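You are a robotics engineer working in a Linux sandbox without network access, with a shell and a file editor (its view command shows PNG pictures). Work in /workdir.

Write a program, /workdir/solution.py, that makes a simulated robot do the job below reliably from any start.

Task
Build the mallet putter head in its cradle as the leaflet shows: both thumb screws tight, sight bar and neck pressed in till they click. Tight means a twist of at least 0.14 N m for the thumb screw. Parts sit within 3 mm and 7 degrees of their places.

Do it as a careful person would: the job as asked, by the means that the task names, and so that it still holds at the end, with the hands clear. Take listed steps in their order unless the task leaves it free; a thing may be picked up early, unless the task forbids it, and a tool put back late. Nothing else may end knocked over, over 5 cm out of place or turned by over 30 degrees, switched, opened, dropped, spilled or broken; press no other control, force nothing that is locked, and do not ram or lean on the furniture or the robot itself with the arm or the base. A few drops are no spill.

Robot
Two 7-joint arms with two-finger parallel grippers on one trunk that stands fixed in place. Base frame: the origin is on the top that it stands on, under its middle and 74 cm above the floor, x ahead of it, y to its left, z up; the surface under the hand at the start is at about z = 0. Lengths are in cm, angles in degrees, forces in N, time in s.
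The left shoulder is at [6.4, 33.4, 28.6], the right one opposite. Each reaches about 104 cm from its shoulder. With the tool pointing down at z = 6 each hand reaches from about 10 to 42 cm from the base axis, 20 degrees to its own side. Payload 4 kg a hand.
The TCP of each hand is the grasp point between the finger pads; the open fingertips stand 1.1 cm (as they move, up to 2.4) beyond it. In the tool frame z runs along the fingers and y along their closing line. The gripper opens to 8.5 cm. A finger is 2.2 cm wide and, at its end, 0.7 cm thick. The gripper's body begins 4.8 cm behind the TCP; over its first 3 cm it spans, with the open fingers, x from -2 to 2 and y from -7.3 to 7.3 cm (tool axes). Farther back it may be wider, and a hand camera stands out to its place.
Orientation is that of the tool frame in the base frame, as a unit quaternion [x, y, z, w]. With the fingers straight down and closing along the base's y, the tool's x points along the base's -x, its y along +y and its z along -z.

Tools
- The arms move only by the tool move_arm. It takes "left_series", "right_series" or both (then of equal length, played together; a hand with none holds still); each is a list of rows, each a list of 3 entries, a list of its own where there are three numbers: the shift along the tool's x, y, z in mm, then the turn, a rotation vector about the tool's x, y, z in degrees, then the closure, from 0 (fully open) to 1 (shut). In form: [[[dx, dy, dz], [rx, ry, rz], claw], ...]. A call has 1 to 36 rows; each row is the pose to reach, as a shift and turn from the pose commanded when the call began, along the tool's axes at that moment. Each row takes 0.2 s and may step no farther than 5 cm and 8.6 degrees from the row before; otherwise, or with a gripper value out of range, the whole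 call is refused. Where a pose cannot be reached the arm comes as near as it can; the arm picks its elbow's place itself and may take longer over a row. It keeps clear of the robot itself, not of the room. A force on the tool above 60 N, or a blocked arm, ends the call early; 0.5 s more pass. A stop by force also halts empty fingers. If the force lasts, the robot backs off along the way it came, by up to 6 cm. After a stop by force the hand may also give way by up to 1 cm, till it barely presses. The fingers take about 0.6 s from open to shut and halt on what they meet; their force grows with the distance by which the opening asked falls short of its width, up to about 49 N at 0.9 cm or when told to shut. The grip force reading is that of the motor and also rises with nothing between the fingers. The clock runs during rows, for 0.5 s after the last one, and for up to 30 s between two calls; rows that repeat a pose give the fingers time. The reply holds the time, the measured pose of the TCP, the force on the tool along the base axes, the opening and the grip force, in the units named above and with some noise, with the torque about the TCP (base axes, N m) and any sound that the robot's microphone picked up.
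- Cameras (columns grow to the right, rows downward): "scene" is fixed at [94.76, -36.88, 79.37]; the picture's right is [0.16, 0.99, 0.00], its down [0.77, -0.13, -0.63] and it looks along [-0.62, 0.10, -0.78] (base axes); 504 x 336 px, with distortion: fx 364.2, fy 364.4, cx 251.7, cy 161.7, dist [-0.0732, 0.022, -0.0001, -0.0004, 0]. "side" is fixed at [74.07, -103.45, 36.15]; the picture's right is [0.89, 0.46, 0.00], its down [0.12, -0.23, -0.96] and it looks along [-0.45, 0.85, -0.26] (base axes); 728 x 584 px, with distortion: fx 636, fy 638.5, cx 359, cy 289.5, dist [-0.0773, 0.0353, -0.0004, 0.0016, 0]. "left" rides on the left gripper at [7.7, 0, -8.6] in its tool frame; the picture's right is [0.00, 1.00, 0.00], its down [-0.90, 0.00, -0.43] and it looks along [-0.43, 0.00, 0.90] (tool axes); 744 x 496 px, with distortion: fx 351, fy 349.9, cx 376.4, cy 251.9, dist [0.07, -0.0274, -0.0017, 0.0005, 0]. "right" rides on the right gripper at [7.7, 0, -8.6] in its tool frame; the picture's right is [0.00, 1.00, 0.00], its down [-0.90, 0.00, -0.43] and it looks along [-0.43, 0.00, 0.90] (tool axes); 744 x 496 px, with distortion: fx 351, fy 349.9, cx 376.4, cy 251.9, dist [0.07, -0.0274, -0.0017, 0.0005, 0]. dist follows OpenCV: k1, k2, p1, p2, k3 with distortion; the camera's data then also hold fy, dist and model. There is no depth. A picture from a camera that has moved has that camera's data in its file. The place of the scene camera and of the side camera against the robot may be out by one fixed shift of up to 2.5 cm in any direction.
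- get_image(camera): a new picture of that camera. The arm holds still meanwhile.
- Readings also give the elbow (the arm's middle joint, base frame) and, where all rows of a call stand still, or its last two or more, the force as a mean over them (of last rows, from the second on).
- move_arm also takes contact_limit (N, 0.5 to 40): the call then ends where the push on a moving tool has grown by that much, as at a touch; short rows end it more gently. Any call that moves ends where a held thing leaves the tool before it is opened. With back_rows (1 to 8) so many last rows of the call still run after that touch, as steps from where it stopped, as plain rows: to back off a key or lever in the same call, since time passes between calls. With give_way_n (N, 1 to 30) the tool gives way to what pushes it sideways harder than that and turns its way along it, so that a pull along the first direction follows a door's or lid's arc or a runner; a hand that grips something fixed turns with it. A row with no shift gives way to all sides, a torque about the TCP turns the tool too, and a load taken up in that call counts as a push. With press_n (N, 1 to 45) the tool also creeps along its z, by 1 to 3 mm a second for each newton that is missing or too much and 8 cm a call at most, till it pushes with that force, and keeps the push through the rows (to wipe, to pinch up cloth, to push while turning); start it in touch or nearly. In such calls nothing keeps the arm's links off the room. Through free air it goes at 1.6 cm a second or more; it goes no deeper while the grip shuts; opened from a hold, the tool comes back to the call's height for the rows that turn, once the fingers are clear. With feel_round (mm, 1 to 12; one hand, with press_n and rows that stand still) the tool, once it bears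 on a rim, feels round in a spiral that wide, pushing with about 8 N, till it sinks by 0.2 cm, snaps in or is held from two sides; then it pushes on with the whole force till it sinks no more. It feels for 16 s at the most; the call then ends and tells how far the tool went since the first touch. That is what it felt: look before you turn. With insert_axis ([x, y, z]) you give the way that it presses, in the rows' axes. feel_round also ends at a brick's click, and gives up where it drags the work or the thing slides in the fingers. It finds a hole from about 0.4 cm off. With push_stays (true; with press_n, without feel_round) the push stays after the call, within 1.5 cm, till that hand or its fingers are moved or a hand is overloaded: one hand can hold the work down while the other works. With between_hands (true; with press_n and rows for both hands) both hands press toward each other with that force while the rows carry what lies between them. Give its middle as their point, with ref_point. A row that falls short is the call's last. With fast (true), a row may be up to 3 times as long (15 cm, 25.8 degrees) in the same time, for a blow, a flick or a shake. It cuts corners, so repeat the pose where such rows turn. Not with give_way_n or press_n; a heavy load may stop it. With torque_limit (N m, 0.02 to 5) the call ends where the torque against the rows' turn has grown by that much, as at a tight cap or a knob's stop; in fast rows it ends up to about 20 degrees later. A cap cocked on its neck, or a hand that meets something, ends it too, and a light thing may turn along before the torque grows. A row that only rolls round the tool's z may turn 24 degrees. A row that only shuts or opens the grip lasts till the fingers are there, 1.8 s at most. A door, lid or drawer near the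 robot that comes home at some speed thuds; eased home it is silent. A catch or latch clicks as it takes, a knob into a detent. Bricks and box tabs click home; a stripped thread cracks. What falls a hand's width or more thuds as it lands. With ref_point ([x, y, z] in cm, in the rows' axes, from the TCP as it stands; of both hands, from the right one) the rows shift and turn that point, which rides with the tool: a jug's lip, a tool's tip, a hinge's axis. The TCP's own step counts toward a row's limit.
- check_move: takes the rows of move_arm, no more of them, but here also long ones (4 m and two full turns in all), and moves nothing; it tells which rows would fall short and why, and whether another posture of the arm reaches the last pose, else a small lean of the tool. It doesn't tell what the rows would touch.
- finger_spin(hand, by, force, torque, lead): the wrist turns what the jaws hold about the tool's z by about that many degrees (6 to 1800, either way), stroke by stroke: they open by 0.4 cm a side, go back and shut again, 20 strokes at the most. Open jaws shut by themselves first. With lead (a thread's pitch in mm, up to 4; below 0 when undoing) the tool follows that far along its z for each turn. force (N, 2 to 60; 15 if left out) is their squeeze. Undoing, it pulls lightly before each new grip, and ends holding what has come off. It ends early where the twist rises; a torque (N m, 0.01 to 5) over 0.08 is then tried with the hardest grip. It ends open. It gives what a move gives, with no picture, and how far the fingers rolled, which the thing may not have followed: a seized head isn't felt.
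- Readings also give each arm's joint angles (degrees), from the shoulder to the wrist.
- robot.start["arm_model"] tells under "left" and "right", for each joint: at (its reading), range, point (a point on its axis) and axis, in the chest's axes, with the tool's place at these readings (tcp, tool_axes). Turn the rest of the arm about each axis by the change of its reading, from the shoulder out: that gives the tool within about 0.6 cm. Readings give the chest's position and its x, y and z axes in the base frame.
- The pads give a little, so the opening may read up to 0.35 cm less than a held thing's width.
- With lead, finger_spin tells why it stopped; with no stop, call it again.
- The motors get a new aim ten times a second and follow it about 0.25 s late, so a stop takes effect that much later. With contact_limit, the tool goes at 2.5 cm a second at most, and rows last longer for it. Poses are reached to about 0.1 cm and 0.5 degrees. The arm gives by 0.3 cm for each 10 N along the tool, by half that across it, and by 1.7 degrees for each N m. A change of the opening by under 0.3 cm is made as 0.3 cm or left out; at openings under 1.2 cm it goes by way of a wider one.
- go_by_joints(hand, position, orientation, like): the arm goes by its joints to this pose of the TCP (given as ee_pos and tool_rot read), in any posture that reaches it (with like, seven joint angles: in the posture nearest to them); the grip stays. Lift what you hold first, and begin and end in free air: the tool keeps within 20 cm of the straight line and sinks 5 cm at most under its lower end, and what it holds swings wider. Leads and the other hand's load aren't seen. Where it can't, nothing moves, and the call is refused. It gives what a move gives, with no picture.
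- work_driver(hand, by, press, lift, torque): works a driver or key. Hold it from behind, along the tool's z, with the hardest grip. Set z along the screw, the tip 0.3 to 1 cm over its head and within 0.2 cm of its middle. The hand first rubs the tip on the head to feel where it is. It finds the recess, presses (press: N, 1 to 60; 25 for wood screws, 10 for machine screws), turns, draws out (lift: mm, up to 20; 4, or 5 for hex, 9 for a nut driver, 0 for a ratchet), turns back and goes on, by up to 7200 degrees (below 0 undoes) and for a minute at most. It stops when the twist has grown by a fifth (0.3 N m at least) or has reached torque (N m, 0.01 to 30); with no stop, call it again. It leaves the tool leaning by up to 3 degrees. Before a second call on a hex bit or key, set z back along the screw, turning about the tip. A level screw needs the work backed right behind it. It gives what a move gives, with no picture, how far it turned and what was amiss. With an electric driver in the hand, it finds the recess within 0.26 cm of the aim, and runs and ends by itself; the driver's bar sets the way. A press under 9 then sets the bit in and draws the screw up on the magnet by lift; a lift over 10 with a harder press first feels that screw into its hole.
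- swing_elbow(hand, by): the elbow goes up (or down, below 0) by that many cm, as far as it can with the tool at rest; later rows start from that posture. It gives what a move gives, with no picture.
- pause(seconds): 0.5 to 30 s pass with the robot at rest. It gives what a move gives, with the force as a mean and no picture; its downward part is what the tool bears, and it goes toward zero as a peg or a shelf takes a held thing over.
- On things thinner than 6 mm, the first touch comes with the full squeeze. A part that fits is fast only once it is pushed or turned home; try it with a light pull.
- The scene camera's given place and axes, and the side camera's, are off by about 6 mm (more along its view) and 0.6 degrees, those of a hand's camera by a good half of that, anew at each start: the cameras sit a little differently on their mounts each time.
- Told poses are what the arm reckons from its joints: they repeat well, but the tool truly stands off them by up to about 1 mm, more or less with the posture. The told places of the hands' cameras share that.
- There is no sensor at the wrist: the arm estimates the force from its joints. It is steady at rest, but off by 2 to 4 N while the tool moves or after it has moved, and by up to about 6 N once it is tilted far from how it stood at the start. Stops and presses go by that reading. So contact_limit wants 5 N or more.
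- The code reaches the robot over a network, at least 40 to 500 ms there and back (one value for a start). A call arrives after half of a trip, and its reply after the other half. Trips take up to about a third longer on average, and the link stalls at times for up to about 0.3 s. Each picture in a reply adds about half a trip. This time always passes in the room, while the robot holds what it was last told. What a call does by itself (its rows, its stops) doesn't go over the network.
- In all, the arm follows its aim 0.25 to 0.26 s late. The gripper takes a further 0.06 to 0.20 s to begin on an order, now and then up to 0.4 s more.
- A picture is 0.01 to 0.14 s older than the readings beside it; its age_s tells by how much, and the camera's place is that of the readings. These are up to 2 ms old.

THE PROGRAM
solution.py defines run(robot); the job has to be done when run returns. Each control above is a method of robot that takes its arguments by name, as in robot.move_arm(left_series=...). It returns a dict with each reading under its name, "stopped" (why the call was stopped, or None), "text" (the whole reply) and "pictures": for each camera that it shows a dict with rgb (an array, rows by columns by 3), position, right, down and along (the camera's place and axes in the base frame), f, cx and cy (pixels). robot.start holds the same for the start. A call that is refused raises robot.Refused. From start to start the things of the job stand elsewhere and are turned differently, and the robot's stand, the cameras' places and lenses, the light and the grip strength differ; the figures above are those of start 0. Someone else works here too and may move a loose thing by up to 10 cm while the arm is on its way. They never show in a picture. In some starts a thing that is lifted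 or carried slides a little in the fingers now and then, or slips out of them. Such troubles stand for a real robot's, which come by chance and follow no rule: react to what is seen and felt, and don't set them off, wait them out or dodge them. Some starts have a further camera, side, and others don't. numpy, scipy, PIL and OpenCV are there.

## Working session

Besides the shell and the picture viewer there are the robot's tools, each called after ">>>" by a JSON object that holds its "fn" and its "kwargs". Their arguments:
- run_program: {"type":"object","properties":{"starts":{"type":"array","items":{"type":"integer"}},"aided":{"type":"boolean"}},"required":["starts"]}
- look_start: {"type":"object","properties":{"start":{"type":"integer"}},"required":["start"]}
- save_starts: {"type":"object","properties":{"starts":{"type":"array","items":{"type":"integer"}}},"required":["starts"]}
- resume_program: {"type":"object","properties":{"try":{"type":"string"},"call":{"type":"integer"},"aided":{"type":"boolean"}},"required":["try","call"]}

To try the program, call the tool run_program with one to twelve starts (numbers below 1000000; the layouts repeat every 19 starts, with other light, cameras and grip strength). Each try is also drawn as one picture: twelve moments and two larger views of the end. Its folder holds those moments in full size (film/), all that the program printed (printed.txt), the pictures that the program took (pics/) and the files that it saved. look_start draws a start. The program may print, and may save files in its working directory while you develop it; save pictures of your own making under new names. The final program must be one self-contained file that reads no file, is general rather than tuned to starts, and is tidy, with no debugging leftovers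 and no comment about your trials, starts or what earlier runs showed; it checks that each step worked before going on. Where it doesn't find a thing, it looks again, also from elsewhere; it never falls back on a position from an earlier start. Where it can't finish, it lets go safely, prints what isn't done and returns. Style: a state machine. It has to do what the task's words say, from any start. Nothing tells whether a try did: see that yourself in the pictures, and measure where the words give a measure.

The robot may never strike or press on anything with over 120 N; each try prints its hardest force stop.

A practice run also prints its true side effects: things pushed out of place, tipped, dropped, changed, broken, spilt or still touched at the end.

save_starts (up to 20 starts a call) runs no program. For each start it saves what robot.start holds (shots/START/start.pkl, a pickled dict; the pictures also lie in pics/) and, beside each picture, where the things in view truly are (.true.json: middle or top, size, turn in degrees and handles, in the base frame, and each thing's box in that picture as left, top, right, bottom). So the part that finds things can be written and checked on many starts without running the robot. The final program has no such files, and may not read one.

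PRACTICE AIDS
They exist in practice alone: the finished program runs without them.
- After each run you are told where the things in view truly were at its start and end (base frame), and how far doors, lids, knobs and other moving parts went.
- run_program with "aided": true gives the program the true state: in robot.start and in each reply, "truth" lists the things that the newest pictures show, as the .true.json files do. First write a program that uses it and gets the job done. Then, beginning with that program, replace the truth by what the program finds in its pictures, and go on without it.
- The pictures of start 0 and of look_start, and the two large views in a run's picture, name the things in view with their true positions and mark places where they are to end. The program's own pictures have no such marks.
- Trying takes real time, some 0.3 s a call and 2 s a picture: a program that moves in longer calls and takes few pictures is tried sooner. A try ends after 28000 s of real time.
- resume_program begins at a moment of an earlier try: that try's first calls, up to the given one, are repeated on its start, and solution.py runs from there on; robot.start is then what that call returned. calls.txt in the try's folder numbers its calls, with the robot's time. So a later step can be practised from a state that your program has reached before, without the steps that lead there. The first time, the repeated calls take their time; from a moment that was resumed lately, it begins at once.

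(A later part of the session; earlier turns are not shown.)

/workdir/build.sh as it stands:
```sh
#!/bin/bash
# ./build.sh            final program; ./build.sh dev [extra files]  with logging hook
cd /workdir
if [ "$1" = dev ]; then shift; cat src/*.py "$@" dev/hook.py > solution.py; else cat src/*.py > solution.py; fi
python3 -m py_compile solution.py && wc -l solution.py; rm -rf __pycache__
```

```bash
cd /workdir; cat src/70_job.py
```

```text
# ------------------------------------------------------------------------------------------------
# The job
# ------------------------------------------------------------------------------------------------

TIGHT, NIP = 0.2, 0.3
LEAST_TURN, MOST_TURN = 720, 1600
RAKE_SPAN = 3.0
MOST_TRIES = 20


class Step:
    """A step of the leaflet.  place: the part's seat on its base.  rim: the height, on the base,
    from which the part is guided.  For a part that has to be fastened or felt, proud: how far above
    its seat it stands before that; spot: where on it the fingertips go; yaws: how they may be turned;
    span: how far apart they are."""

    def __init__(self, name, kind, base, place, rim, proud=0.0, spot=None, yaws=(90, 270), span=0.0):
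        self.name, self.kind, self.base, self.place, self.rim = name, kind, base, place, rim
        self.proud, self.spot, self.yaws, self.span = proud, spot, yaws, span
        self.tries, self.turned, self.fast = 0, 0.0, spot is None

    def start_over(self):
        self.turned, self.fast = 0.0, self.spot is None


def leaflet_steps():
    sides = ("left", "right")
    return ([Step("mallet body into the cradle", BODY, CRADLE, (0, 0, 0.8), 1.6, 0.0, (0, 0.4, 1.8), span=4.0),
             Step("face insert into its slot", INSERT, BODY, (0, -4.67, 0.4), 2.6, 0.0, (0, 0, 2.2), (0, 180))]
            + [Step(f"{kind.name} into the {side} {row} pocket", kind, BODY, (*place, 0.4), 1.8)
               for kind, row, places in ((BRASS, "front", FRONT_POCKETS), (RED, "rear", REAR_POCKETS))
               for side, place in zip(sides, places)]
            + [Step("crown plate on to the body", CROWN, BODY, (0, 0.03, 1.8), 2.6, 0.0, (0, 0.4, 0.8), span=4.0)]
            + [Step(f"{side} thumb screw in and tight", SCREW, BODY, (*place, 1.5), 2.6, 0.3, (0, 0, 1.25),
                    range(0, 360, 30), 2.0) for side, place in zip(sides, SCREW_HOLES)]
            + [Step("sight bar pressed in", BAR, CROWN, (0, 0.4, 0), 0.8, 0.4, (0, 0, 1.0), range(0, 360, 30)),
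               Step("neck pressed in", NECK, BODY, (*SOCKET, 0.8), 2.6, 0.2, (0, 0.6, 5.25))])


class Job:
    """The state machine.  Each state is a method that gives the next state, or None at the end.

    survey - inspect - choose - locate - plan - approach - pick (- draw_out) - carry - align - lower
    - release - check, and for all but the weights on to fasten - tighten or press - check.
    A part that needs a new grip, or is in the way, goes from release back to choose.
    search, drag, fish, land, lost, put_back, loosen, take_out, recover and give_up deal with what
    goes wrong.
    """

    def __init__(self, robot):
        self.scene, self.steps = Scene(), leaflet_steps()
        self.rig = Rig(robot, self.scene)
        self.arm = self.part = self.transfer = self.hold = self.target = None
        self.views, self.sights, self.banned = [], [], []
        self.aside, self.fished, self.misses = False, False, 0

    def run(self):
        state = self.survey
        while state:
            state = self.advance(state)

    def advance(self, state):
        try:
            return state()
        except (ArithmeticError, LookupError, TypeError, ValueError, cv2.error) as fault:
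            if state in (self.survey, self.finish, self.give_up):
                raise
            return self.setback(f"no result from {state.__name__} ({fault!r})", self.recover)

    # -- helpers ---------------------------------------------------------------------------------

    @property
    def step(self):
        return self.steps[0]

    @property
    def cradle(self):
        return self.scene.first(CRADLE)

    def seat(self, proud=0.0):
        return self.scene.first(self.step.base).pose @ shift(*self.step.place) @ shift(z=proud)

    def rim(self):
        return self.scene.first(self.step.base).pose[2, 3] + self.step.rim

    def take_in(self, views, point):
        """Brings the scene round a point up to date."""
        known = len(self.scene.loose())
        review_things(self.scene, views, point)
        find_things(self.scene, views[-1:])
        if len(self.scene.loose()) < known:
            self.plan_search(point)

    def plan_search(self, point):
        """Lists the sights in which to seek a part: round that point, then all over the table."""
        spots = [apply(self.cradle.pose, (x, y, 0)) for x in (0, 22, -22, 42, -42) for y in (3, -20)]
        spots.sort(key=lambda spot: np.linalg.norm(spot - point))
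        self.sights = ([(point, WIDE + 3), (point, WIDE)] + [(spot, FAR) for spot in spots]
                       + [(spot, WIDE) for spot in spots])

    def anchor(self, view):
        """Measures the cradle and then what is in it, as this hand sees them from here."""
        group = [thing for thing in self.scene.things if thing.seated]
        others = [thing for thing in self.scene.around(self.cradle, 0.0) if not thing.seated]
        reaches = reaches_for(0.3, view.scale(self.cradle.centre))
        fit_edges(group, [view], (0.3, 0.3, 0.15, 0.05, 0.05, 1.0), reaches, others)
        group.remove(self.cradle)
        if group:
            fit_edges(group, [view], (0.05, 0.05, 0.002, 0.01, 0.01, 0.4), reaches[-3:], others + [self.cradle])

    def in_seat(self, view):
        """The step's part as the picture shows it in its seat, or None."""
        kind, proud = self.step.kind, self.step.proud
        search = Search(self.scene, kind, [view], self.part)
        part = max((search.measure(self.seat(height), (0.06, 0.06, 0.03 + proud / 4, 0.5, 0.5, 1), 0.2)
                    for height in {0.0, proud}), key=lambda reading: reading.edges)
        others = [thing for thing in self.scene.around(part, 0.5) if thing is not self.part]
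        return part if view.bears_out(part, others) > 0.65 or min(part.edges, part.colour) > 0.5 else None

    def draft(self, part, aside, ignore=()):
        """The first transfer on the part's way to its seat or out of the way, or None."""
        planner = Planner(self.scene, self.rig.arms, part, self.banned, ignore)
        transfers = planner.plan() if aside else planner.plan(self.seat(self.step.proud), self.rim())
        return next(iter(transfers), None)

    def poise(self, base, spot, yaws, span, opening, height):
        """Brings a hand upright to that height over a spot on a seated thing, and makes the spot the
        target for its fingertips, so far apart.  Tells whether it got there."""
        grips = [shift(*spot) @ turn(z=yaw) @ DOWN @ shift(z=-tip_reach(span)) for yaw in yaws]
        hovers = np.array([raised(base.pose @ grip, height) for grip in grips])
        choices = [(strain + abs(arm.chain.to_polar(hover)[5]) / 90, arm, hover) for arm in self.rig.arms
                   for hover, strain in zip(hovers, arm.chain.strain(hovers)) if np.isfinite(strain)]
        choice = self.rig.send(choices, opening)
        if choice:
            self.arm, grip = choice[1], inverse(base.pose) @ raised(choice[2], -height)
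            self.anchor(self.rig.look(self.arm))
            self.target = base.pose @ grip
        return bool(choice)

    def came_along(self, things, height, spread):
        """Whether things that should have stayed, within that spread, have come up with the hand."""
        view, held = self.rig.look(self.arm), [thing for thing in self.scene.things if thing.held]
        reaches = reaches_for(spread[0], view.scale(view.tool[:3, 3]))
        stayed, came = (fit_edges([Thing(thing.kind, raised(thing.pose, lift)) for thing in things], [view],
                                  freedom, reaches, held).mean() for lift, freedom in ((0, spread), (height, LOOSE)))
        return stayed < min(came, CLEAR)

    def rake(self, spans):
        """Goes down towards the target as far as the jaws can at each of these spans, shuts them and
        comes up again.  That draws to the middle what they land on.  Tells whether they hold something."""
        arm, hover = self.arm, raised(self.target, 6.0)
        arm.asked = spans[0]
        arm.move([hover])
        arm.settle(hover)
        for span in spans:
            arm.set_opening(span)
            arm.move(line(arm.tool, self.target, 0.2), contact_limit=7)
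        arm.set_opening(0.0)
        arm.move(line(arm.tool, raised(arm.tool, 0.8), 0.2))
        work = [thing for thing in self.scene.things if thing.seated and thing is not self.cradle]
        if arm.opening > 0.2 and self.came_along(work, 0.7, (0.15, 0.15, 0.02, 0.1, 0.1, 1)):
            arm.move(line(arm.tool, self.target, 0.2), contact_limit=7)
            arm.set_opening(spans[0])
        arm.move(line(arm.tool, hover, 0.5))
        return arm.asked == 0 and arm.opening > 0.2

    def holding(self):
        width = self.transfer.grip.width
        return max(width - 0.5, 0.1) < self.arm.opening < width + 0.3

    def back_off(self):
        hover = hover_of(self.arm.tool)
        self.arm.move(line(self.arm.tool, hover, 1.5))
        self.arm.settle(hover, 0.5)

    def free_hand(self):
        """Sets down what the hand holds right where it is, opens the jaws and draws them back."""
        arm, part = self.arm, self.part
        if part and part.held:
            arm.move(line(arm.tool, raised(arm.tool, -arm.tool[2, 3]), 0.5), contact_limit=8)
            part.pose, part.held, part.scale = arm.tool @ self.hold.pose, False, 0.0
        if arm and not arm.parked:
            arm.set_opening(max(arm.asked, arm.opening + LEAST_SLACK))
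            self.back_off()

    def setback(self, why, state):
        """Counts a failed try, and goes on with that state unless there have been too many."""
        print(f"{self.step.name}: {why}")
        self.step.tries += 1
        return state if self.step.tries < MOST_TRIES else self.give_up

    # -- finding the parts -----------------------------------------------------------------------

    def survey(self):
        """Looks over the table with both hands, and calibrates their cameras."""
        rig = self.rig
        for arm in rig.arms:
            arm.open_views.append(arm.view(arm.robot.start["pictures"][arm.side], rig.other(arm)))
        views = [arm.open_views[0] for arm in rig.arms]
        for arm in rig.arms:
            rig.rise(arm)
        for azimuth in (25, 45, 0):
            for arm, inward in zip(rig.arms, (-1, 1)):
                pose = arm.chain.from_polar((31, inward * azimuth, SURVEY_HEIGHT, 0, 0, 0))
                rig.travel(arm, pose, floor=SURVEY_HEIGHT - 3)
                views.append(rig.look(arm))
            find_things(self.scene, views)
            if self.cradle:
                self.cradle.seated = True
                for arm in rig.arms:
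                    rig.choose_parking(arm)
                self.plan_search(self.cradle.centre)
                return self.inspect
        print("The cradle is nowhere to be seen.")
        return self.give_up

    def inspect(self):
        """Has a close look at the cradle, for loose parts in it and round it."""
        view = self.rig.look_at(self.cradle.centre, WIDE)
        if view:
            self.anchor(view)
            self.take_in([view], self.cradle.centre)
        return self.choose

    def choose(self):
        """Takes the next part that the leaflet asks for, or first what lies on it or in its seat."""
        if not self.steps:
            return self.finish
        if self.sights and self.scene.lacks_parts():
            return self.search
        parts = [thing for thing in self.scene.loose() if thing.kind is self.step.kind]
        if not parts:
            self.step.tries += MOST_TRIES // 3
            self.part, self.scene.phantoms, self.fished = None, [], False
            return self.setback(f"no {self.step.kind.name} is to be seen", self.check)
        part = max(parts, key=lambda thing: (-(thing.visits // PATIENCE), thing is self.part, thing.credit))
        ghosts = [(Thing(part.kind, self.seat(lift)), 0.35) for lift in (0.2, 1.5, 3.0)]
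        ghosts += [(Thing(part.kind, raised(part.pose, 1.0)), -0.2)]
        self.part = next((thing for thing in self.scene.loose() if thing is not part
                          and any(thing.overlaps(*ghost) for ghost in ghosts)), part)
        self.aside = self.part is not part
        return self.locate

    def search(self):
        """Takes one more look for missing parts."""
        point, distance = self.sights.pop(0)
        view = self.rig.look_at(point, distance)
        if view:
            review_things(self.scene, [view], point)
            find_things(self.scene, [view])
        return self.choose

    def locate(self):
        """Has a close look at the part and at what lies round it, and a second one if in doubt.  The
        hand sees a held insert only edge on, so one that lies oddly is first set on the bare mat."""
        part, self.views = self.part, []
        part.visits += 1
        if part.visits % PATIENCE == 0:
            self.plan_search(self.cradle.centre)
            return self.choose
        draft = self.draft(part, self.aside)
        for _ in range(2):
            point = part.centre
            view = (self.rig.look_at(point, WIDE if part.kind in CARRIERS else NEAR,
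                                     draft and draft.arm, draft and draft.pick) or self.rig.look_at(point, FAR))
            if view is None:
                self.scene.forget(part, 10.0)
                self.plan_search(self.cradle.centre)
                return self.setback(f"no place from which to see the {part.kind.name}", self.choose)
            self.views.append(view)
            part.scale = 0.0
            self.take_in(self.views, point)
            if part not in self.scene.things:
                return self.setback(f"the {part.kind.name} is not where it was seen", self.choose)
            if part.score > CLEAR and part.usual and self.scene.lies_plainly(part):
                break
        self.aside |= part.kind is INSERT and not self.scene.lies_plainly(part)
        return self.plan

    # -- moving a part ---------------------------------------------------------------------------

    def plan(self):
        """Finds a grip and a way for the part; if other parts allow none, one of them goes first."""
        part = self.part
        self.transfer = self.draft(part, self.aside)
        if self.scene.in_hollow(part) and (part.visits > 2 or not self.transfer):
            return self.fish
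        if self.transfer:
            return self.approach
        near = self.scene.around(part, 6.0) + self.scene.around(Thing(self.step.kind, self.seat()), 6.0)
        near = [thing for thing in self.scene.loose() if thing in near and thing is not part]
        near.sort(key=lambda thing: np.linalg.norm(thing.centre - part.centre))
        if near and self.draft(part, self.aside, near):
            for thing in [thing for thing in near if self.draft(part, self.aside, [thing])] + near:
                if self.draft(thing, True):
                    self.part, self.aside = thing, True
< truncated lines 299-329 >
... return self.land
        return self.setback("nothing comes out of the body's hollow", self.check)

    def land(self):
        """Sets down on the bare mat what has been fished out, to be found there anew."""
        scene, arm = self.scene, self.arm
        scene.things = [thing for thing in scene.things if thing.seated or not scene.in_hollow(thing)]
        balls = np.vstack([hand_balls(round(arm.opening, 1)), (0, 0, 3, 3)])
        for _, spot in free_spots(scene, Thing(BAR, self.cradle.pose)):
            radius, azimuth, height = arm.chain.to_polar(shift(*spot, 9.0) @ DOWN)[:3]
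            hover = arm.chain.from_polar((radius, azimuth, height, 0, 0, 0))
            if np.isfinite(arm.chain.strain(hover[None])[0]) and self.rig.travel(arm, hover, balls):
                arm.move(line(hover, raised(hover, -6.4), 0.4), contact_limit=7)
                break
            if arm.opening < 0.2:
                break
        self.plan_search(arm.tool[:3, 3] * (1, 1, 0))
        self.part, self.rig.eyes = None, []
        self.free_hand()
        return self.search

    def approach(self):
        """Goes to just over the part, and measures it once more from there."""
        transfer, part, rig = self.transfer, self.part, self.rig
        arm = self.arm = transfer.arm
        self.banned.append((arm, transfer.pick))
        rig.park(rig.other(arm))
        arm.set_opening(transfer.grip.width + LEAST_SLACK)
        if not (rig.travel(arm, hover_of(transfer.pick)) and arm.can_reach([transfer.pick])):
            return self.setback(f"the hand cannot get to the {part.kind.name} like this", self.plan)
        arm.set_opening(rig.widest_opening(transfer.pick, transfer.grip.width))
        views = [rig.look(arm)] + ([] if self.scene.lies_plainly(part) else self.views)
        if views[0].share_shown(part) < 0.6:
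            return self.pick
        fresh = Search(self.scene, part.kind, views, part).measure(part.pose, part.spread, 0.3)
        distance, angle = part.kind.mismatch(fresh.pose, part.pose)
        if fresh.score < LIKELY or distance > 0.5 or angle > 12:
            return self.setback(f"the {part.kind.name} does not lie as it did", self.locate)
        transfer.pick = part.kind.alike(fresh.pose, part.pose) @ inverse(part.pose) @ transfer.pick
        part.adopt(fresh)
        return self.pick

    def pick(self):
        """Lowers the open jaws round the part, shuts them and lifts it."""
        transfer, arm, part = self.transfer, self.arm, self.part
        near = between(transfer.pick, hover_of(transfer.pick), 0.35)
        if not arm.move(line(arm.tool, near, 1.0), contact_limit=15):
            arm.move(line(near, transfer.pick, 0.4), contact_limit=10)
        if difference(arm.tool, transfer.pick)[0] > 0.25:
            self.back_off()
            return self.setback("the fingers met something on their way down", self.locate)
        arm.settle(transfer.pick, 0.03)
        opening = arm.asked
        arm.set_opening(0.0)
        self.hold = self.holding() and Hold(part.kind, inverse(transfer.grip.pose), self.rig.look(arm),
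                                            self.scene.around(part, 0.0))
        if not self.hold or self.hold.amiss and self.step.tries < MOST_TRIES // 2:
            why = f"the jaws have shut to {arm.opening:.2f} cm, but not on the {part.kind.name} as meant"
            arm.set_opening(opening)
            self.back_off()
            return self.setback(why, self.locate)
        part.held, part.visits, self.misses, self.fished = True, 0, 0, False
        self.rig.sounds.clear()
        if self.scene.in_block(part):
            return self.draw_out
        arm.move(line(arm.tool, lift_of(self.scene, arm.tool, transfer.grip.width), 0.75))
        return self.carry

    def draw_out(self):
        """Sets a part upright in its hole, so that it does not jam, draws it out, and looks whether
        the parts block has stayed behind."""
        arm, block = self.arm, self.scene.first(BLOCK)
        pivot = arm.tool @ self.hold.pose @ shift(z=0.6)
        upright = swung(pivot, 2, UP) @ inverse(pivot) @ arm.tool
        arm.settle(upright, 0.05)
        arm.move(line(upright, raised(upright, 3.0), 0.4))
        self.part.pose = arm.tool @ self.hold.pose
        if not self.came_along([block], 2.5, FIRM):
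            return self.carry
        self.free_hand()
        return self.setback(f"the {self.part.kind.name} sticks in the parts block", self.locate)

    def carry(self):
        """Takes the part to just over its goal."""
        transfer, arm = self.transfer, self.arm
        arrived = (self.holding() and self.rig.travel(arm, transfer.above_goal(), transfer.balls(), [self.part])
                   and arm.can_reach([transfer.place]))
        if not self.holding():
            return self.lost
        if not arrived:
            self.banned.append((arm, transfer.place))
            return self.setback(f"no way with the {self.part.kind.name} like this", self.put_back)
        return self.align

    def put_back(self):
        """Makes the place where the part was taken its goal."""
        if self.transfer.back:
            return self.release
        self.transfer.turn_back()
        return self.lower if difference(self.arm.tool, self.transfer.place)[0] < 4 else self.carry

    def align(self):
        """Measures, in one picture, how the part sits in the fingers and where it is to go."""
        transfer, part = self.transfer, self.part
        view = self.rig.look(self.arm)
        self.hold.follow(view, self.misses > 0)
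        part.pose = view.tool @ self.hold.pose
        if transfer.to_seat:
            self.anchor(view)
            transfer.goal = part.kind.alike(self.seat(self.step.proud), transfer.goal)
            transfer.rim = self.rim()
        if part.kind.round:
            transfer.goal = part.kind.alike(transfer.goal, part.pose)
        place = transfer.goal @ inverse(self.hold.pose)
        transfer.place = raised(place, drop_for(place, transfer.grip.width)[0])
        return self.lower

    def lower(self):
        """Lowers the part to its goal.  If it lands on the rim, it is measured anew, and from then
        on the hand also feels round for the way in.  A wide part that catches there tips in the
        fingers, so that the hand stops only a little short."""
        transfer, arm = self.transfer, self.arm
        depth = transfer.depth()
        above = raised(transfer.place, depth + 0.4)
        slack = np.clip(depth - 0.4, 0.25, 0.45) if transfer.to_seat else 0.5
        if transfer.to_seat and self.part.kind in CARRIERS and not self.misses:
            slack = 0.18

        def short():
            return arm.tool[2, 3] - transfer.place[2, 3]

        if not arm.move(line(arm.tool, above, 0.8), contact_limit=10):
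            arm.settle(above)
            if self.holding():
                arm.move(line(above, raised(transfer.place, -0.05), 0.2), contact_limit=8)
        if self.holding() and self.misses and depth > 0.3 and slack < short() < depth + 0.3:
            arm.move([arm.tool] * 3, press_n=12, feel_round=3, insert_axis=(-arm.tool[2, :3]).tolist())
        if not self.holding():
            return self.lost
        if short() < slack:
            return self.release
        self.misses += 1
        if self.misses > 2 and (transfer.back or depth < 0.3):
            return self.release
        arm.move(line(arm.tool, transfer.above_goal(), 1.0))
        if not self.holding():
            return self.lost
        if self.misses < 3:
            return self.align
        self.misses = 0
        return self.setback(f"the {self.part.kind.name} does not go down to its place", self.put_back)

    def release(self):
        """Lets go of the part and draws the hand back."""
        transfer, arm, part = self.transfer, self.arm, self.part
        part.pose, part.spread, part.held = arm.tool @ self.hold.pose, FIRM, False
        arm.set_opening(self.rig.widest_opening(arm.tool, transfer.grip.width))
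        self.back_off()
        part.pose, part.scale, part.placed, self.misses = transfer.goal, 0.0, not transfer.back, 0
        if transfer.back:
            return self.inspect
        self.banned, self.rig.eyes = [], []
        self.step.tries += not transfer.to_seat
        if self.step.tries >= MOST_TRIES:
            return self.give_up
        return self.check if transfer.to_seat else self.choose

    def lost(self):
        """The part has left the fingers; it may have fallen on to the work, or lies near the hand."""
        part = self.part
        part.pose, part.held = self.arm.tool @ self.hold.pose, False
        self.scene.things.remove(part)
        self.back_off()
        self.banned, self.rig.eyes = [], []
        self.plan_search(part.centre * (1, 1, 0))
        over_work = part.kind is self.step.kind and np.linalg.norm((part.centre - self.cradle.centre)[:2]) < 8
        return self.setback(f"the {part.kind.name} slipped out of the fingers",
                            self.check if over_work else self.choose)

    def recover(self):
        """Begins the step anew with an empty hand, from a look at the part's seat."""
        self.free_hand()
        return self.check

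    # -- finishing a step ------------------------------------------------------------------------

    def check(self):
        """Looks whether the part sits in its seat, if need be from two sides.  A grey part that is
        nowhere to be seen may lie in the body's hollow."""
        step, scene, views, reading = self.step, self.scene, [], None
        point = (self.cradle.centre + self.seat()[:3, 3]) / 2
        while reading is None and len(views) < 2:
            views.append(self.rig.look_at(point, WIDE - 2, self.arm))
            if views[-1] is None:
                return self.setback("no place from which to see the cradle", self.check)
            self.anchor(views[-1])
            reading = self.in_seat(views[-1])
        if self.part in scene.things:
            scene.things.remove(self.part)
        if reading is None:
            step.start_over()
            self.take_in(views, point)
            self.plan_search(point)
            hidden = step.kind.grey and step.kind in scene.missing() and scene.hollow_open() and not self.fished
            return self.setback(f"the {step.kind.name} is not in its seat", self.fish if hidden else self.choose)
        part = self.part = reading
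        seat = self.seat(0.0 if step.fast else step.proud)
        part.pose = flat(*part.pose[:2, 3], seat[2, 3], yaw_of(part.pose)) if part.kind in CARRIERS else seat
        part.seated = True
        scene.things.append(part)
        if not step.fast:
            return self.fasten
        print("Done:", self.steps.pop(0).name)
        self.part, self.banned, self.rig.eyes, scene.margin = None, [], [], WIDE_MARGIN
        return self.choose

    def fasten(self):
        """Brings a hand upright over the part, to turn it if it is a screw and else to press on it."""
        step, screw = self.step, self.step.kind is SCREW
        base, spot = self.scene.first(step.base), np.add(step.place, step.spot)
        if not self.poise(base, spot, step.yaws, step.span, step.span + 1.4 * screw, 4.0):
            return self.setback(f"no way to the {step.kind.name}", self.check)
        return self.tighten if screw else self.press

    def tighten(self):
        """Turns the screw down its thread with the fingers till it takes the twist, and nips it up
        a little more, since the twist is felt only roughly."""
        step, arm = self.step, self.arm
        start = raised(self.target, step.proud)
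        arm.move(line(arm.tool, start, 0.8), contact_limit=10)
        if difference(arm.tool, start)[0] < 0.25:
            arm.settle(start)
            for _ in range(3):
                reply = arm.call("finger_spin", hand=arm.side, by=1800, force=20, torque=TIGHT, lead=1)
                step.turned += reply.get("fingers rolled", 0.0)
                step.fast = "torque asked" in (reply["stopped"] or "")
                if reply["stopped"] or step.turned > MOST_TURN:
                    break
        if step.fast and step.turned < LEAST_TURN:
            return self.loosen
        if step.fast:
            arm.call("finger_spin", hand=arm.side, by=30, force=20, torque=NIP, lead=1)
        self.back_off()
        if step.fast:
            return self.check
        return self.setback("the screw is not tight", self.take_out if step.turned > MOST_TURN else self.check)

    def loosen(self):
        """Turns back a screw that has bound before it was down, to be put in afresh."""
        step, arm = self.step, self.arm
        arm.call("finger_spin", hand=arm.side, by=-step.turned - 180, force=20, torque=2 * TIGHT, lead=-1)
        arm.set_opening(arm.asked)
        self.back_off()
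        return self.setback("the screw binds before it is down", self.take_out)

    def press(self):
        """Feels for the top of the part, and presses it down till it clicks if it has to."""
        step, arm = self.step, self.arm

        def proud():
            return arm.tool[2, 3] - self.target[2, 3]

        def clicked():
            return any("snap" in sound or "click" in sound for sound in self.rig.sounds)

        above = raised(self.target, step.proud + 0.6)
        if not arm.move(line(arm.tool, above, 1.0), contact_limit=10):
            arm.settle(above)
            arm.move(line(above, self.target, 0.2), contact_limit=8)
        excess = proud() - step.proud
        if excess > 0.25:
            self.back_off()
            self.misses += 1
            return self.setback(f"it stands {excess:.1f} cm too high", self.check if self.misses < 2 else self.take_out)
        if step.proud:
            arm.move([arm.tool] * 10, press_n=45)
            if not clicked():
                arm.move(line(arm.tool, raised(arm.tool, -0.45), 0.1))
        step.fast = not step.proud or proud() < (0.3 if clicked() else 0.3 * step.proud)
        self.back_off()
        return self.check if step.fast else self.setback("it has not clicked home", self.check)

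    def take_out(self):
        """Counts a part that sits askew in its seat as loose again, to be set aside and taken afresh."""
        self.part.seated, self.part.spread, self.aside = False, SHAKY, True
        self.step.start_over()
        return self.locate

    # -- the end ---------------------------------------------------------------------------------

    def finish(self):
        for arm in self.rig.arms:
            self.rig.park(arm)
        print("The putter head is built.")

    def give_up(self):
        """Sets down what the hand holds, takes both hands away and tells what is left to do."""
        self.free_hand()
        for arm in self.rig.arms:
            if arm.parking is not None:
                self.rig.park(arm)
        print("Not done: " + "; ".join(step.name for step in self.steps) + ".")


def run(robot):
    Job(robot).run()
```

```bash
cd /workdir; sed -n 296,333p src/70_job.py; cat dev/stress3.py; cat dev/fish.sh; cat dev/tr.sh
```

```text
            for thing in [thing for thing in near if self.draft(part, self.aside, [thing])] + near:
                if self.draft(thing, True):
                    self.part, self.aside = thing, True
                    return self.setback(f"the {thing.kind.name} is in the way", self.locate)
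        hemmed_in = self.scene.margin == NARROW_MARGIN and not self.scene.in_block(part)
        self.banned, self.scene.margin = [], NARROW_MARGIN
        self.step.tries += 1
        return self.setback(f"no grip found for the {part.kind.name}", self.drag if hemmed_in else self.locate)

    def drag(self):
        """Rests the tips of the shut jaws on a part that they cannot get round, and draws it clear."""
        pull = way_out(self.scene, self.part)
        hovers = shift(z=2.5) @ touches(self.scene, self.part, pull)
        choice = self.rig.send([(strain + lean_of(hover) / 20, arm, hover) for arm in self.rig.arms
                                for hover, strain in zip(hovers, arm.chain.strain(hovers)) if np.isfinite(strain)], 0.0)
        if choice:
            arm = self.arm = choice[1]
            arm.settle(choice[2], 0.1)
            if arm.move(line(arm.tool, raised(arm.tool, -3.1), 0.25), contact_limit=7):
                start = raised(arm.tool, -0.3)
                arm.move([start, start] + line(start, pull @ start, 0.5), contact_limit=25)
                self.part.pose = shift(*(arm.tool - start)[:2, 3]) @ self.part.pose
            self.back_off()
            self.rig.eyes = []
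        return self.locate

    def fish(self):
        """Feels in the body's hollow for what has fallen into it, along the hollow and across it."""
        self.step.tries += 1
        self.fished = True
        for yaws, spans in (((0, 180), (RAKE_SPAN, 2.3)), ((90, 270), (RAKE_SPAN,)), ((0, 180), (RAKE_SPAN, 2.4))):
            if self.poise(self.scene.first(BODY), HOLLOW, yaws, RAKE_SPAN, RAKE_SPAN, 6.0):
                if any(self.rake(spans) for _ in spans):
                    return self.land
        return self.setback("nothing comes out of the body's hollow", self.check)

    def land(self):
        """Sets down on the bare mat what has been fished out, to be found there anew."""

# ---- dev only: drops small parts over the assembly ----
_lower=Job.lower; _n={}; _rng=[]
def lower(self):
    arm,tr=self.arm,self.transfer
    if not _rng: _rng.append(np.random.default_rng(int(np.asarray(arm.robot.start['pictures']['left']['rgb']).sum())))
    r=_rng[0]
    if self.part.kind in (BRASS,RED,SCREW,BAR,NECK) and tr.to_seat and self.step.name not in _n:
        _n[self.step.name]=1
        if r.random()<(.4 if self.part.kind in (BRASS,RED) else .9 if self.part.kind is not NECK else .3):
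            B=self.scene.first(BODY).pose
            aim=np.array([r.uniform(-1.0,1.0),r.uniform(-1.6,2.4),0]) if r.random()<.85 else np.array([*self.step.place[:2],0])+[*r.uniform(-1,1,2),0]
            d=apply(B,aim)-self.part.centre; d[2]=r.uniform(0,1)+.8*(self.part.kind in (BAR,NECK))
            arm.move(line(arm.tool,shift(*d)@arm.tool@turn(z=r.uniform(-20,20),x=r.uniform(-8,8),y=r.uniform(-10,10))))
            _note('>> STRESS DROP',self.part.kind.name,aim.round(1)); arm.set_opening(tr.grip.width+1.5); arm.move([arm.tool]*3); arm.move([raised(arm.tool,2)]); arm.set_opening(0.0)
            return self.lost
    return _lower(self)
Job.lower=lower
_loc=Job.locate
def locate(self):
    s=_loc(self)
    for u in self.rig.arms[0].robot.truth or []:
        if u['name']==self.part.kind.name and 'centre' in u and np.linalg.norm(self.part.centre-u['centre'])<4: _note('    true [',u['centre'],'tilt',u.get('tilt'),'err',(self.part.centre-u['centre']).round(2))
    return s
Job.locate=locate
#!/bin/bash
# short summary of each fishing: contact heights (TCP z) and outcome
for r in "$@"; do echo "== $r"; awk '/STRESS DROP/{d=$4" "$5} /^    true/{t=$0} /^FISH/{f=1; printf "%s %s:", $2, d; next} f&&/contact_limit.: 7/{for(i=1;i<=NF;i++) if($i~/^z[0-9]/) printf " %s%s", (n++?"":$1" "), $i} f&&/^[A-Z]/{print " ->",$1; f=0; n=0}' /workdir/runs/$r/trace.txt; done
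#!/bin/bash
# tr.sh RUN FROM TO : short trace
awk "/$2/,/${3:-xxxx}/" /workdir/runs/$1/trace.txt | sed 's/stops so far: [0-9]*//' | awk '/^INSPECT/{i=1;print;next} /^[A-Z]/{i=0} !i' | cut -c1-190 | grep "^>\|^DRAG\|^FISH\|^LAND\|^SEARCH\|^INSPECT\|^    [a-z].* \[\|check\|REFUSED\|FAULT" | sed 's/  */ /g; s/^>> [a-z ]*: />> /' | uniq
```

```bash
cd /workdir; cp -r src tmp/src_v11; ./build.sh dev dev/stress3.py; awk 'length>120 {print FILENAME": "FNR": "length}' src/*.py
```

```text
2862 solution.py
```

>>> {"fn": "run_program", "kwargs": {"starts": [51,52,54,55,57,58,59,60], "aided": true}}

```text
start 51: the program ran to its end; ended at 1839 s after 1103 calls; force stops 0; side effects: none; picture: runs/036_start51/film.png
truly, at the start (base frame, cm): mallet body middle [14.8, 1.7, 1.3], turned -159.0 degrees; face insert middle [35.0, -29.5, 1.3], turned -94.0 degrees; brass weight middle [43.4, -7.4, 1.1], turned 122.0 degrees; brass weight middle [35.6, -14.7, 2.7], turned -177.0 degrees; red weight middle [26.6, -9.3, 1.9], turned -109.0 degrees; red weight middle [27.8, -13.9, 1.9], turned -158.0 degrees; crown plate middle [25.6, 33.5, 0.9], turned 33.0 degrees; thumb screw middle [21.0, -9.4, 1.0], turned -73.0 degrees; thumb screw middle [40.9, -30.6, 1.0], turned 150.0 degrees; sight bar middle [8.3, -22.5, 0.5], turned -148.0 degrees; putter neck middle [40.1, -9.0, 1.1], turned 140.0 degrees; leaflet middle [57.7, -13.0, 13.3], turned -86.0 degrees; parts block middle [30.7, -34.2, 0.7], turned -94.0 degrees; crown rest middle [33.0, 24.4, 0.5], turned -90.0 degrees; masking tape middle [70.0, -53.0, 1.3], turned -90.0 degrees
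truly, at the end (base frame, cm): mallet body middle [30.6, -10.1, 2.1], turned -90.0 degrees; face insert middle [25.9, -10.0, 2.3], turned -90.0 degrees; brass weight middle [28.8, -14.2, 2.3], turned -25.0 degrees; brass weight middle [28.8, -5.9, 2.3], turned -179.0 degrees; red weight middle [33.4, -7.0, 2.3], turned -97.0 degrees; red weight middle [33.4, -13.2, 2.3], turned -150.0 degrees; crown plate middle [31.0, -10.0, 3.0], turned -90.0 degrees; thumb screw middle [31.1, -13.4, 3.3], turned -31.0 degrees; thumb screw middle [31.1, -6.8, 3.3], turned 134.0 degrees; sight bar middle [31.0, -10.1, 3.1], turned -90.0 degrees; putter neck middle [26.2, -14.4, 5.6], turned -90.0 degrees; parts block middle [30.7, -34.2, 0.7], turned -93.0 degrees; crown rest middle [33.0, 24.4, 0.5], turned -90.0 degrees
16 setbacks: the jaws have shut to 0.00 cm, but not on the red weight as  | the red weight is not where it was seen | the brass weight slipped out of the fingers | the brass weight is not in its seat | the thumb screw slipped out of the fingers | the thumb screw is not in its seat 
 The putter head is built.
calls 1103 peak MB 354

start 52: the program ran to its end; ended at 1899 s after 1005 calls; force stops 0; side effects: none; picture: runs/036_start52/film.png
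truly, at the start (base frame, cm): mallet body middle [16.8, 17.2, 1.3], turned 72.0 degrees; face insert middle [33.9, -30.0, 1.3], turned -93.0 degrees; brass weight middle [18.8, -13.5, 1.1], turned 128.0 degrees; brass weight middle [31.1, -8.6, 1.9], turned -75.0 degrees; red weight middle [41.9, -36.1, 1.1], turned -168.0 degrees; red weight middle [38.7, -20.1, 1.1], turned 103.0 degrees; crown plate middle [34.0, 21.3, 1.2], turned 80.0 degrees; thumb screw middle [34.6, -1.7, 1.0], turned 84.0 degrees; thumb screw middle [38.4, -14.6, 1.0], turned 29.0 degrees; sight bar middle [28.3, -19.1, 1.0], turned -93.0 degrees; putter neck middle [16.2, -32.2, 1.1], turned -65.0 degrees; leaflet middle [57.2, -18.8, 13.3], turned -95.0 degrees; parts block middle [29.7, -34.8, 0.7], turned -93.0 degrees; masking tape middle [70.0, -53.0, 1.3], turned -90.0 degrees; crown rest middle [34.1, 28.6, 0.5], turned -114.0 degrees; mug middle [58.0, -73.0, 4.8], turned -50.0 degrees
truly, at the end (base frame, cm): mallet body middle [30.6, -9.9, 2.1], turned -89.0 degrees; face insert middle [25.9, -10.0, 2.3], turned -89.0 degrees; brass weight middle [28.7, -5.9, 2.3], turned 135.0 degrees; brass weight middle [28.8, -14.1, 2.3], turned 63.0 degrees; red weight middle [33.3, -6.8, 2.3], turned -169.0 degrees; red weight middle [33.4, -13.0, 2.3], turned 102.0 degrees; crown plate middle [30.9, -9.9, 3.0], turned -90.0 degrees; thumb screw middle [31.0, -6.6, 3.3], turned -23.0 degrees; thumb screw middle [31.1, -13.2, 3.3], turned 2.0 degrees; sight bar middle [31.0, -9.9, 3.1], turned -90.0 degrees; putter neck middle [26.3, -14.4, 5.6], turned -89.0 degrees; parts block middle [29.7, -34.9, 0.7], turned -93.0 degrees; crown rest middle [34.1, 28.6, 0.5], turned -114.0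 degrees
8 setbacks: the brass weight slipped out of the fingers | the brass weight is not in its seat | the thumb screw slipped out of the fingers | the thumb screw is not in its seat | the thumb screw slipped out of the fingers | the thumb screw is not in its seat 
 The putter head is built.
calls 1005 peak MB 381

start 54: the program ran to its end; ended at 1975 s after 1231 calls; force stops 0; side effects: none; picture: runs/036_start54/film.png
truly, at the start (base frame, cm): mallet body middle [16.5, -2.7, 1.3], turned 65.0 degrees; face insert middle [43.8, -24.1, 1.3], turned -45.0 degrees; brass weight middle [33.2, -22.3, 0.9], turned -37.0 degrees; brass weight middle [23.3, -13.4, 1.9], turned -154.0 degrees; red weight middle [27.9, -26.2, 1.1], turned -65.0 degrees; red weight middle [49.9, -22.2, 1.1], turned -128.0 degrees; crown plate middle [27.3, 16.6, 0.4], turned 137.0 degrees; thumb screw middle [34.9, -38.6, 1.0], turned -82.0 degrees; thumb screw middle [46.6, -12.9, 1.0], turned -20.0 degrees; sight bar middle [36.8, -14.7, 2.1], turned 149.0 degrees; putter neck middle [31.6, -0.7, 1.1], turned 164.0 degrees; leaflet middle [53.3, -0.5, 13.3], turned -45.0 degrees; parts block middle [44.5, -30.4, 0.7], turned -45.0 degrees
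truly, at the end (base frame, cm): mallet body middle [28.6, -13.9, 2.1], turned -45.0 degrees; face insert middle [25.3, -17.2, 2.3], turned -45.0 degrees; brass weight middle [30.3, -18.0, 2.3], turned -103.0 degrees; brass weight middle [24.4, -12.3, 2.3], turned -142.0 degrees; red weight middle [32.8, -14.1, 2.3], turned -82.0 degrees; red weight middle [28.4, -9.7, 2.3], turned -129.0 degrees; crown plate middle [28.9, -13.6, 3.0], turned -45.0 degrees; thumb screw middle [26.6, -11.2, 3.3], turned -27.0 degrees; thumb screw middle [31.3, -15.9, 3.3], turned -162.0 degrees; sight bar middle [28.9, -13.6, 3.1], turned 135.0 degrees; putter neck middle [28.7, -20.1, 5.6], turned -45.0 degrees; leaflet middle [53.3, -0.5, 13.3], turned -45.0 degrees; ferrules carton middle [26.2, 47.4, 2.8], turned -48.0 degrees; parts block middle [44.5, -30.4, 0.7], turned -45.0 degrees; crown rest middle [5.9, 12.3, 0.5], turned -45.0 degrees
14 setbacks: no grip found for the brass weight | no grip found for the brass weight | the brass weight slipped out of the fingers | the brass weight is not in its seat | the red weight slipped out of the fingers | the red weight is not in its seat 
 The putter head is built.
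calls 1231 peak MB 380

start 55: the program ran to its end; ended at 1456 s after 995 calls; force stops 0; side effects: none; picture: runs/036_start55/film.png
truly, at the start (base frame, cm): mallet body middle [11.9, 2.8, 1.3], turned 96.0 degrees; face insert middle [33.3, -27.2, 1.3], turned -88.0 degrees; brass weight middle [20.1, -15.5, 1.1], turned -139.0 degrees; brass weight middle [43.9, -33.9, 1.1], turned 139.0 degrees; red weight middle [40.7, -42.8, 1.1], turned -21.0 degrees; red weight middle [34.6, -0.9, 0.9], turned -81.0 degrees; crown plate middle [23.8, 25.2, 1.0], turned -170.0 degrees; thumb screw middle [41.2, -11.6, 1.0], turned 109.0 degrees; thumb screw middle [38.7, -18.4, 1.0], turned -97.0 degrees; sight bar middle [17.5, -38.0, 0.5], turned 141.0 degrees; putter neck middle [11.8, -13.5, 1.1], turned 163.0 degrees; leaflet middle [55.6, -3.3, 13.3], turned -95.0 degrees; mug middle [58.0, -73.0, 4.8], turned -50.0 degrees; masking tape middle [70.0, -53.0, 1.3], turned -90.0 degrees; shaft shims carton middle [72.0, -70.0, 2.8], turned -95.0 degrees; parts block middle [29.4, -32.3, 0.7], turned -88.0 degrees
truly, at the end (base frame, cm): mallet body middle [30.5, -10.0, 2.1], turned -89.0 degrees; face insert middle [25.8, -10.1, 2.3], turned -89.0 degrees; brass weight middle [28.6, -6.0, 2.3], turned -133.0 degrees; brass weight middle [28.7, -14.2, 2.3], turned 132.0 degrees; red weight middle [33.2, -6.9, 2.3], turned -14.0 degrees; red weight middle [33.3, -13.1, 2.3], turned 176.0 degrees; crown plate middle [30.9, -10.1, 3.0], turned -89.0 degrees; thumb screw middle [31.0, -13.3, 3.3], turned -142.0 degrees; thumb screw middle [31.0, -6.7, 3.3], turned -102.0 degrees; sight bar middle [30.9, -10.0, 3.1], turned -89.0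 degrees; putter neck middle [26.2, -14.5, 5.6], turned -89.0 degrees; parts block middle [29.4, -32.3, 0.7], turned -89.0 degrees; crown rest middle [32.9, 24.5, 0.5], turned -90.0 degrees
11 setbacks: the brass weight slipped out of the fingers | the brass weight is not in its seat | the red weight slipped out of the fingers | the red weight is not in its seat | the jaws have shut to 0.00 cm, but not on the crown plate as | the thumb screw slipped out of the fingers 
 The putter head is built.
calls 995 peak MB 366

start 57: the program ran to its end; ended at 1509 s after 920 calls; force stops 0; side effects: none; picture: runs/036_start57/film.png
truly, at the start (base frame, cm): mallet body middle [18.6, -18.5, 1.3], turned 90.0 degrees; face insert middle [48.1, -28.7, 1.3], turned -45.0 degrees; brass weight middle [34.7, -22.2, 1.9], turned 34.0 degrees; brass weight middle [29.2, -23.6, 2.7], turned 97.0 degrees; red weight middle [67.2, -38.6, 1.1], turned 92.0 degrees; red weight middle [38.9, -12.2, 1.1], turned -117.0 degrees; crown plate middle [25.8, 9.2, 1.2], turned 137.0 degrees; thumb screw middle [34.8, -31.6, 1.0], turned -32.0 degrees; thumb screw middle [31.7, -37.8, 1.0], turned -50.0 degrees; sight bar middle [34.7, -52.6, 0.5], turned 68.0 degrees; putter neck middle [23.3, -38.2, 1.1], turned 163.0 degrees; leaflet middle [61.2, -6.2, 13.3], turned -32.0 degrees; crown rest middle [22.0, 5.0, 0.5], turned -59.0 degrees; parts block middle [48.9, -35.1, 0.7], turned -45.0 degrees
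truly, at the end (base frame, cm): mallet body middle [35.8, -20.9, 2.1], turned -45.0 degrees; face insert middle [32.5, -24.2, 2.3], turned -45.0 degrees; brass weight middle [37.4, -25.1, 2.3], turned 35.0 degrees; brass weight middle [31.6, -19.2, 2.3], turned 79.0 degrees; red weight middle [40.0, -21.1, 2.3], turned 85.0 degrees; red weight middle [35.5, -16.7, 2.3], turned -127.0 degrees; crown plate middle [36.0, -20.6, 3.0], turned -44.0 degrees; thumb screw middle [38.5, -22.9, 3.3], turned -129.0 degrees; thumb screw middle [33.8, -18.2, 3.3], turned -52.0 degrees; sight bar middle [36.1, -20.6, 3.1], turned 135.0 degrees; putter neck middle [35.8, -27.1, 5.6], turned -46.0 degrees; ferrules carton middle [33.2, 40.3, 2.8], turned -48.0 degrees; crown rest middle [22.0, 5.0, 0.5], turned -60.0 degrees; parts block middle [48.9, -35.1, 0.7], turned -45.0 degrees; lead tape carton middle [21.9, 50.2, 2.8], turned -41.0 degrees
8 setbacks: the brass weight slipped out of the fingers | the brass weight is not in its seat | the thumb screw slipped out of the fingers | the thumb screw is not in its seat | the sight bar slipped out of the fingers | the sight bar is not in its seat 
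 The putter head is built.
calls 920 peak MB 376

start 58: the program ran to its end; ended at 2047 s after 1388 calls; force stops 0; side effects: none; picture: runs/036_start58/film.png
truly, at the start (base frame, cm): mallet body middle [30.7, 15.5, 1.3], turned -97.0 degrees; face insert middle [29.6, -20.6, 1.3], turned -91.0 degrees; brass weight middle [13.2, -15.0, 1.1], turned -172.0 degrees; brass weight middle [26.7, -8.8, 1.7], turned 14.0 degrees; red weight middle [35.2, -21.2, 1.1], turned -132.0 degrees; red weight middle [20.5, -10.6, 2.7], turned 93.0 degrees; crown plate middle [37.8, 38.7, 0.4], turned -127.0 degrees; thumb screw middle [13.9, 8.8, 1.0], turned -89.0 degrees; thumb screw middle [37.0, -8.7, 1.0], turned 134.0 degrees; sight bar middle [32.5, -42.3, 0.5], turned -169.0 degrees; putter neck middle [6.8, -14.9, 1.1], turned -21.0 degrees; leaflet middle [52.8, 2.4, 13.3], turned -82.0 degrees; crown rest middle [27.9, 29.5, 0.5], turned -90.0 degrees; parts block middle [25.5, -25.6, 0.7], turned -91.0 degrees; masking tape middle [65.0, -48.0, 1.3], turned -90.0 degrees; ferrules carton middle [67.0, 40.0, 2.8], turned -93.0 degrees
truly, at the end (base frame, cm): mallet body middle [25.4, -5.0, 2.1], turned -90.0 degrees; face insert middle [20.8, -5.0, 2.3], turned -90.0 degrees; brass weight middle [23.7, -0.9, 2.3], turned -174.0 degrees; brass weight middle [23.7, -9.1, 2.3], turned 67.0 degrees; red weight middle [28.3, -8.1, 2.3], turned -31.0 degrees; red weight middle [28.3, -1.9, 2.3], turned 94.0 degrees; crown plate middle [25.9, -5.0, 3.0], turned -90.0 degrees; thumb screw middle [26.0, -1.7, 3.3], turned -95.0 degrees; thumb screw middle [25.9, -8.3, 3.3], turned 14.0 degrees; sight bar middle [25.9, -5.0, 3.1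], turned -90.0 degrees; putter neck middle [21.1, -9.4, 5.6], turned -89.0 degrees; crown rest middle [27.9, 29.5, 0.5], turned -90.0 degrees; parts block middle [25.5, -25.6, 0.7], turned -91.0 degrees; mug middle [53.0, -68.0, 4.8], turned -50.0 degrees
20 setbacks: the brass weight slipped out of the fingers | the brass weight slipped out of the fingers | the brass weight is not in its seat | the brass weight does not lie as it did | the brass weight is not where it was seen | the red weight slipped out of the fingers 
 The putter head is built.
calls 1388 peak MB 378

start 59: the program ran to its end; ended at 1441 s after 915 calls; force stops 0; side effects: none; picture: runs/036_start59/film.png
truly, at the start (base frame, cm): mallet body middle [14.5, -12.7, 1.3], turned -121.0 degrees; face insert middle [32.4, -42.1, 1.3], turned -87.0 degrees; brass weight middle [27.8, -10.2, 1.1], turned 24.0 degrees; brass weight middle [18.7, -43.5, 1.1], turned 75.0 degrees; red weight middle [36.7, -30.0, 1.1], turned 86.0 degrees; red weight middle [18.6, -25.7, 1.1], turned -71.0 degrees; crown plate middle [34.1, 24.1, 1.0], turned 151.0 degrees; thumb screw middle [36.6, -33.9, 1.0], turned -1.0 degrees; thumb screw middle [38.5, -9.8, 1.0], turned 149.0 degrees; sight bar middle [26.7, -25.2, 2.1], turned 11.0 degrees; putter neck middle [40.0, -21.3, 1.1], turned 139.0 degrees; crown rest middle [32.9, 14.5, 0.5], turned -90.0 degrees; parts block middle [28.6, -47.2, 0.7], turned -87.0 degrees; leaflet middle [56.4, -22.6, 13.3], turned -95.0 degrees; masking tape middle [70.0, -63.0, 1.3], turned -90.0 degrees; mug middle [58.0, -83.0, 4.8], turned -50.0 degrees
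truly, at the end (base frame, cm): mallet body middle [30.6, -20.0, 2.1], turned -89.0 degrees; face insert middle [25.9, -20.1, 2.3], turned 91.0 degrees; brass weight middle [28.8, -24.2, 2.3], turned 16.0 degrees; brass weight middle [28.7, -16.0, 2.3], turned 117.0 degrees; red weight middle [33.4, -23.1, 2.3], turned 79.0 degrees; red weight middle [33.3, -16.9, 2.3], turned -71.0 degrees; crown plate middle [31.0, -20.0, 3.0], turned -89.0 degrees; thumb screw middle [31.0, -16.7, 3.3], turned -14.0 degrees; thumb screw middle [31.1, -23.3, 3.3], turned 122.0 degrees; sight bar middle [31.0, -20.0, 3.1], turned -89.0 degrees; putter neck middle [26.2, -24.5, 5.6], turned -91.0 degrees; parts block middle [28.6, -47.2, 0.7], turned -87.0 degrees; leaflet middle [56.4, -22.6, 13.3], turned -95.0 degrees
12 setbacks: the jaws have shut to 0.00 cm, but not on the red weight as  | the red weight is not where it was seen | the thumb screw slipped out of the fingers | the thumb screw is not in its seat | the thumb screw slipped out of the fingers | the thumb screw is not in its seat 
 The putter head is built.
calls 915 peak MB 387

start 60: the program ran to its end; ended at 1773 s after 1084 calls; force stops 0; side effects: none; picture: runs/036_start60/film.png
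truly, at the start (base frame, cm): mallet body middle [21.9, 2.7, 1.3], turned 111.0 degrees; face insert middle [38.1, -32.8, 1.3], turned -101.0 degrees; brass weight middle [25.0, -12.3, 2.7], turned -99.0 degrees; brass weight middle [38.7, -18.0, 1.1], turned -29.0 degrees; red weight middle [16.0, -38.0, 1.1], turned -138.0 degrees; red weight middle [19.4, -8.5, 1.1], turned -117.0 degrees; crown plate middle [39.2, 38.4, 0.4], turned 0.0 degrees; thumb screw middle [39.6, -6.8, 1.0], turned -51.0 degrees; thumb screw middle [32.7, -18.7, 0.8], turned -5.0 degrees; sight bar middle [27.0, -18.7, 1.4], turned -115.0 degrees; putter neck middle [9.3, -15.2, 1.1], turned -46.0 degrees; leaflet middle [56.4, -20.7, 13.3], turned -90.0 degrees; parts block middle [33.2, -36.9, 0.7], turned -101.0 degrees; crown rest middle [32.9, 24.5, 0.5], turned -90.0 degrees; masking tape middle [70.0, -53.0, 1.3], turned -90.0 degrees
truly, at the end (base frame, cm): mallet body middle [30.5, -10.0, 2.1], turned -90.0 degrees; face insert middle [25.7, -10.1, 2.3], turned -90.0 degrees; brass weight middle [28.7, -14.1, 2.3], turned -80.0 degrees; brass weight middle [28.6, -6.0, 2.3], turned -37.0 degrees; red weight middle [33.3, -13.1, 2.3], turned -137.0 degrees; red weight middle [33.2, -6.9, 2.3], turned 103.0 degrees; crown plate middle [30.8, -10.0, 3.0], turned -90.0 degrees; thumb screw middle [30.9, -6.7, 3.3], turned 118.0 degrees; thumb screw middle [31.0, -13.3, 3.3], turned -19.0 degrees; sight bar middle [30.9, -10.0, 3.1], turned -91.0 degrees; putter neck middle [26.1, -14.5, 5.6], turned -89.0 degrees; parts block middle [33.2, -37.0, 0.7], turned -101.0 degrees; crown rest middle [32.9, 24.5, 0.5], turned -90.0 degrees
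11 setbacks: the brass weight slipped out of the fingers | the brass weight is not in its seat | the red weight slipped out of the fingers | the red weight is not in its seat | the thumb screw slipped out of the fingers | the thumb screw is not in its seat 
 The putter head is built.
calls 1084 peak MB 376
```

```bash
cd /workdir; grep -n "INSERT" src/*.py
```

```text
src/20_models.py:122:INSERT = Kind("face insert", Solid(
src/20_models.py:155:         INSERT: 1}
src/40_find.py:12:BERTHS = {INSERT: [shift(*BLOCK_SLOT, 0.2)],
src/40_find.py:16:ASKEW = {INSERT: [shift(0, -4.67) @ turn(z=side) @ shift(2.77 - 2.2 / np.tan(np.radians(lean)), 0, 0.4)
src/40_find.py:19:LEANS = {BAR: ((0, 25), (0, -25), (15, 0), (-15, 0)), INSERT: ((0, 18), (0, -18))}
src/70_job.py:31:             Step("face insert into its slot", INSERT, BODY, (0, -4.67, 0.4), 2.6, 0.0, (0, 0, 2.2), (0, 180))]
src/70_job.py:279:        self.aside |= part.kind is INSERT and not self.scene.lies_plainly(part)
```

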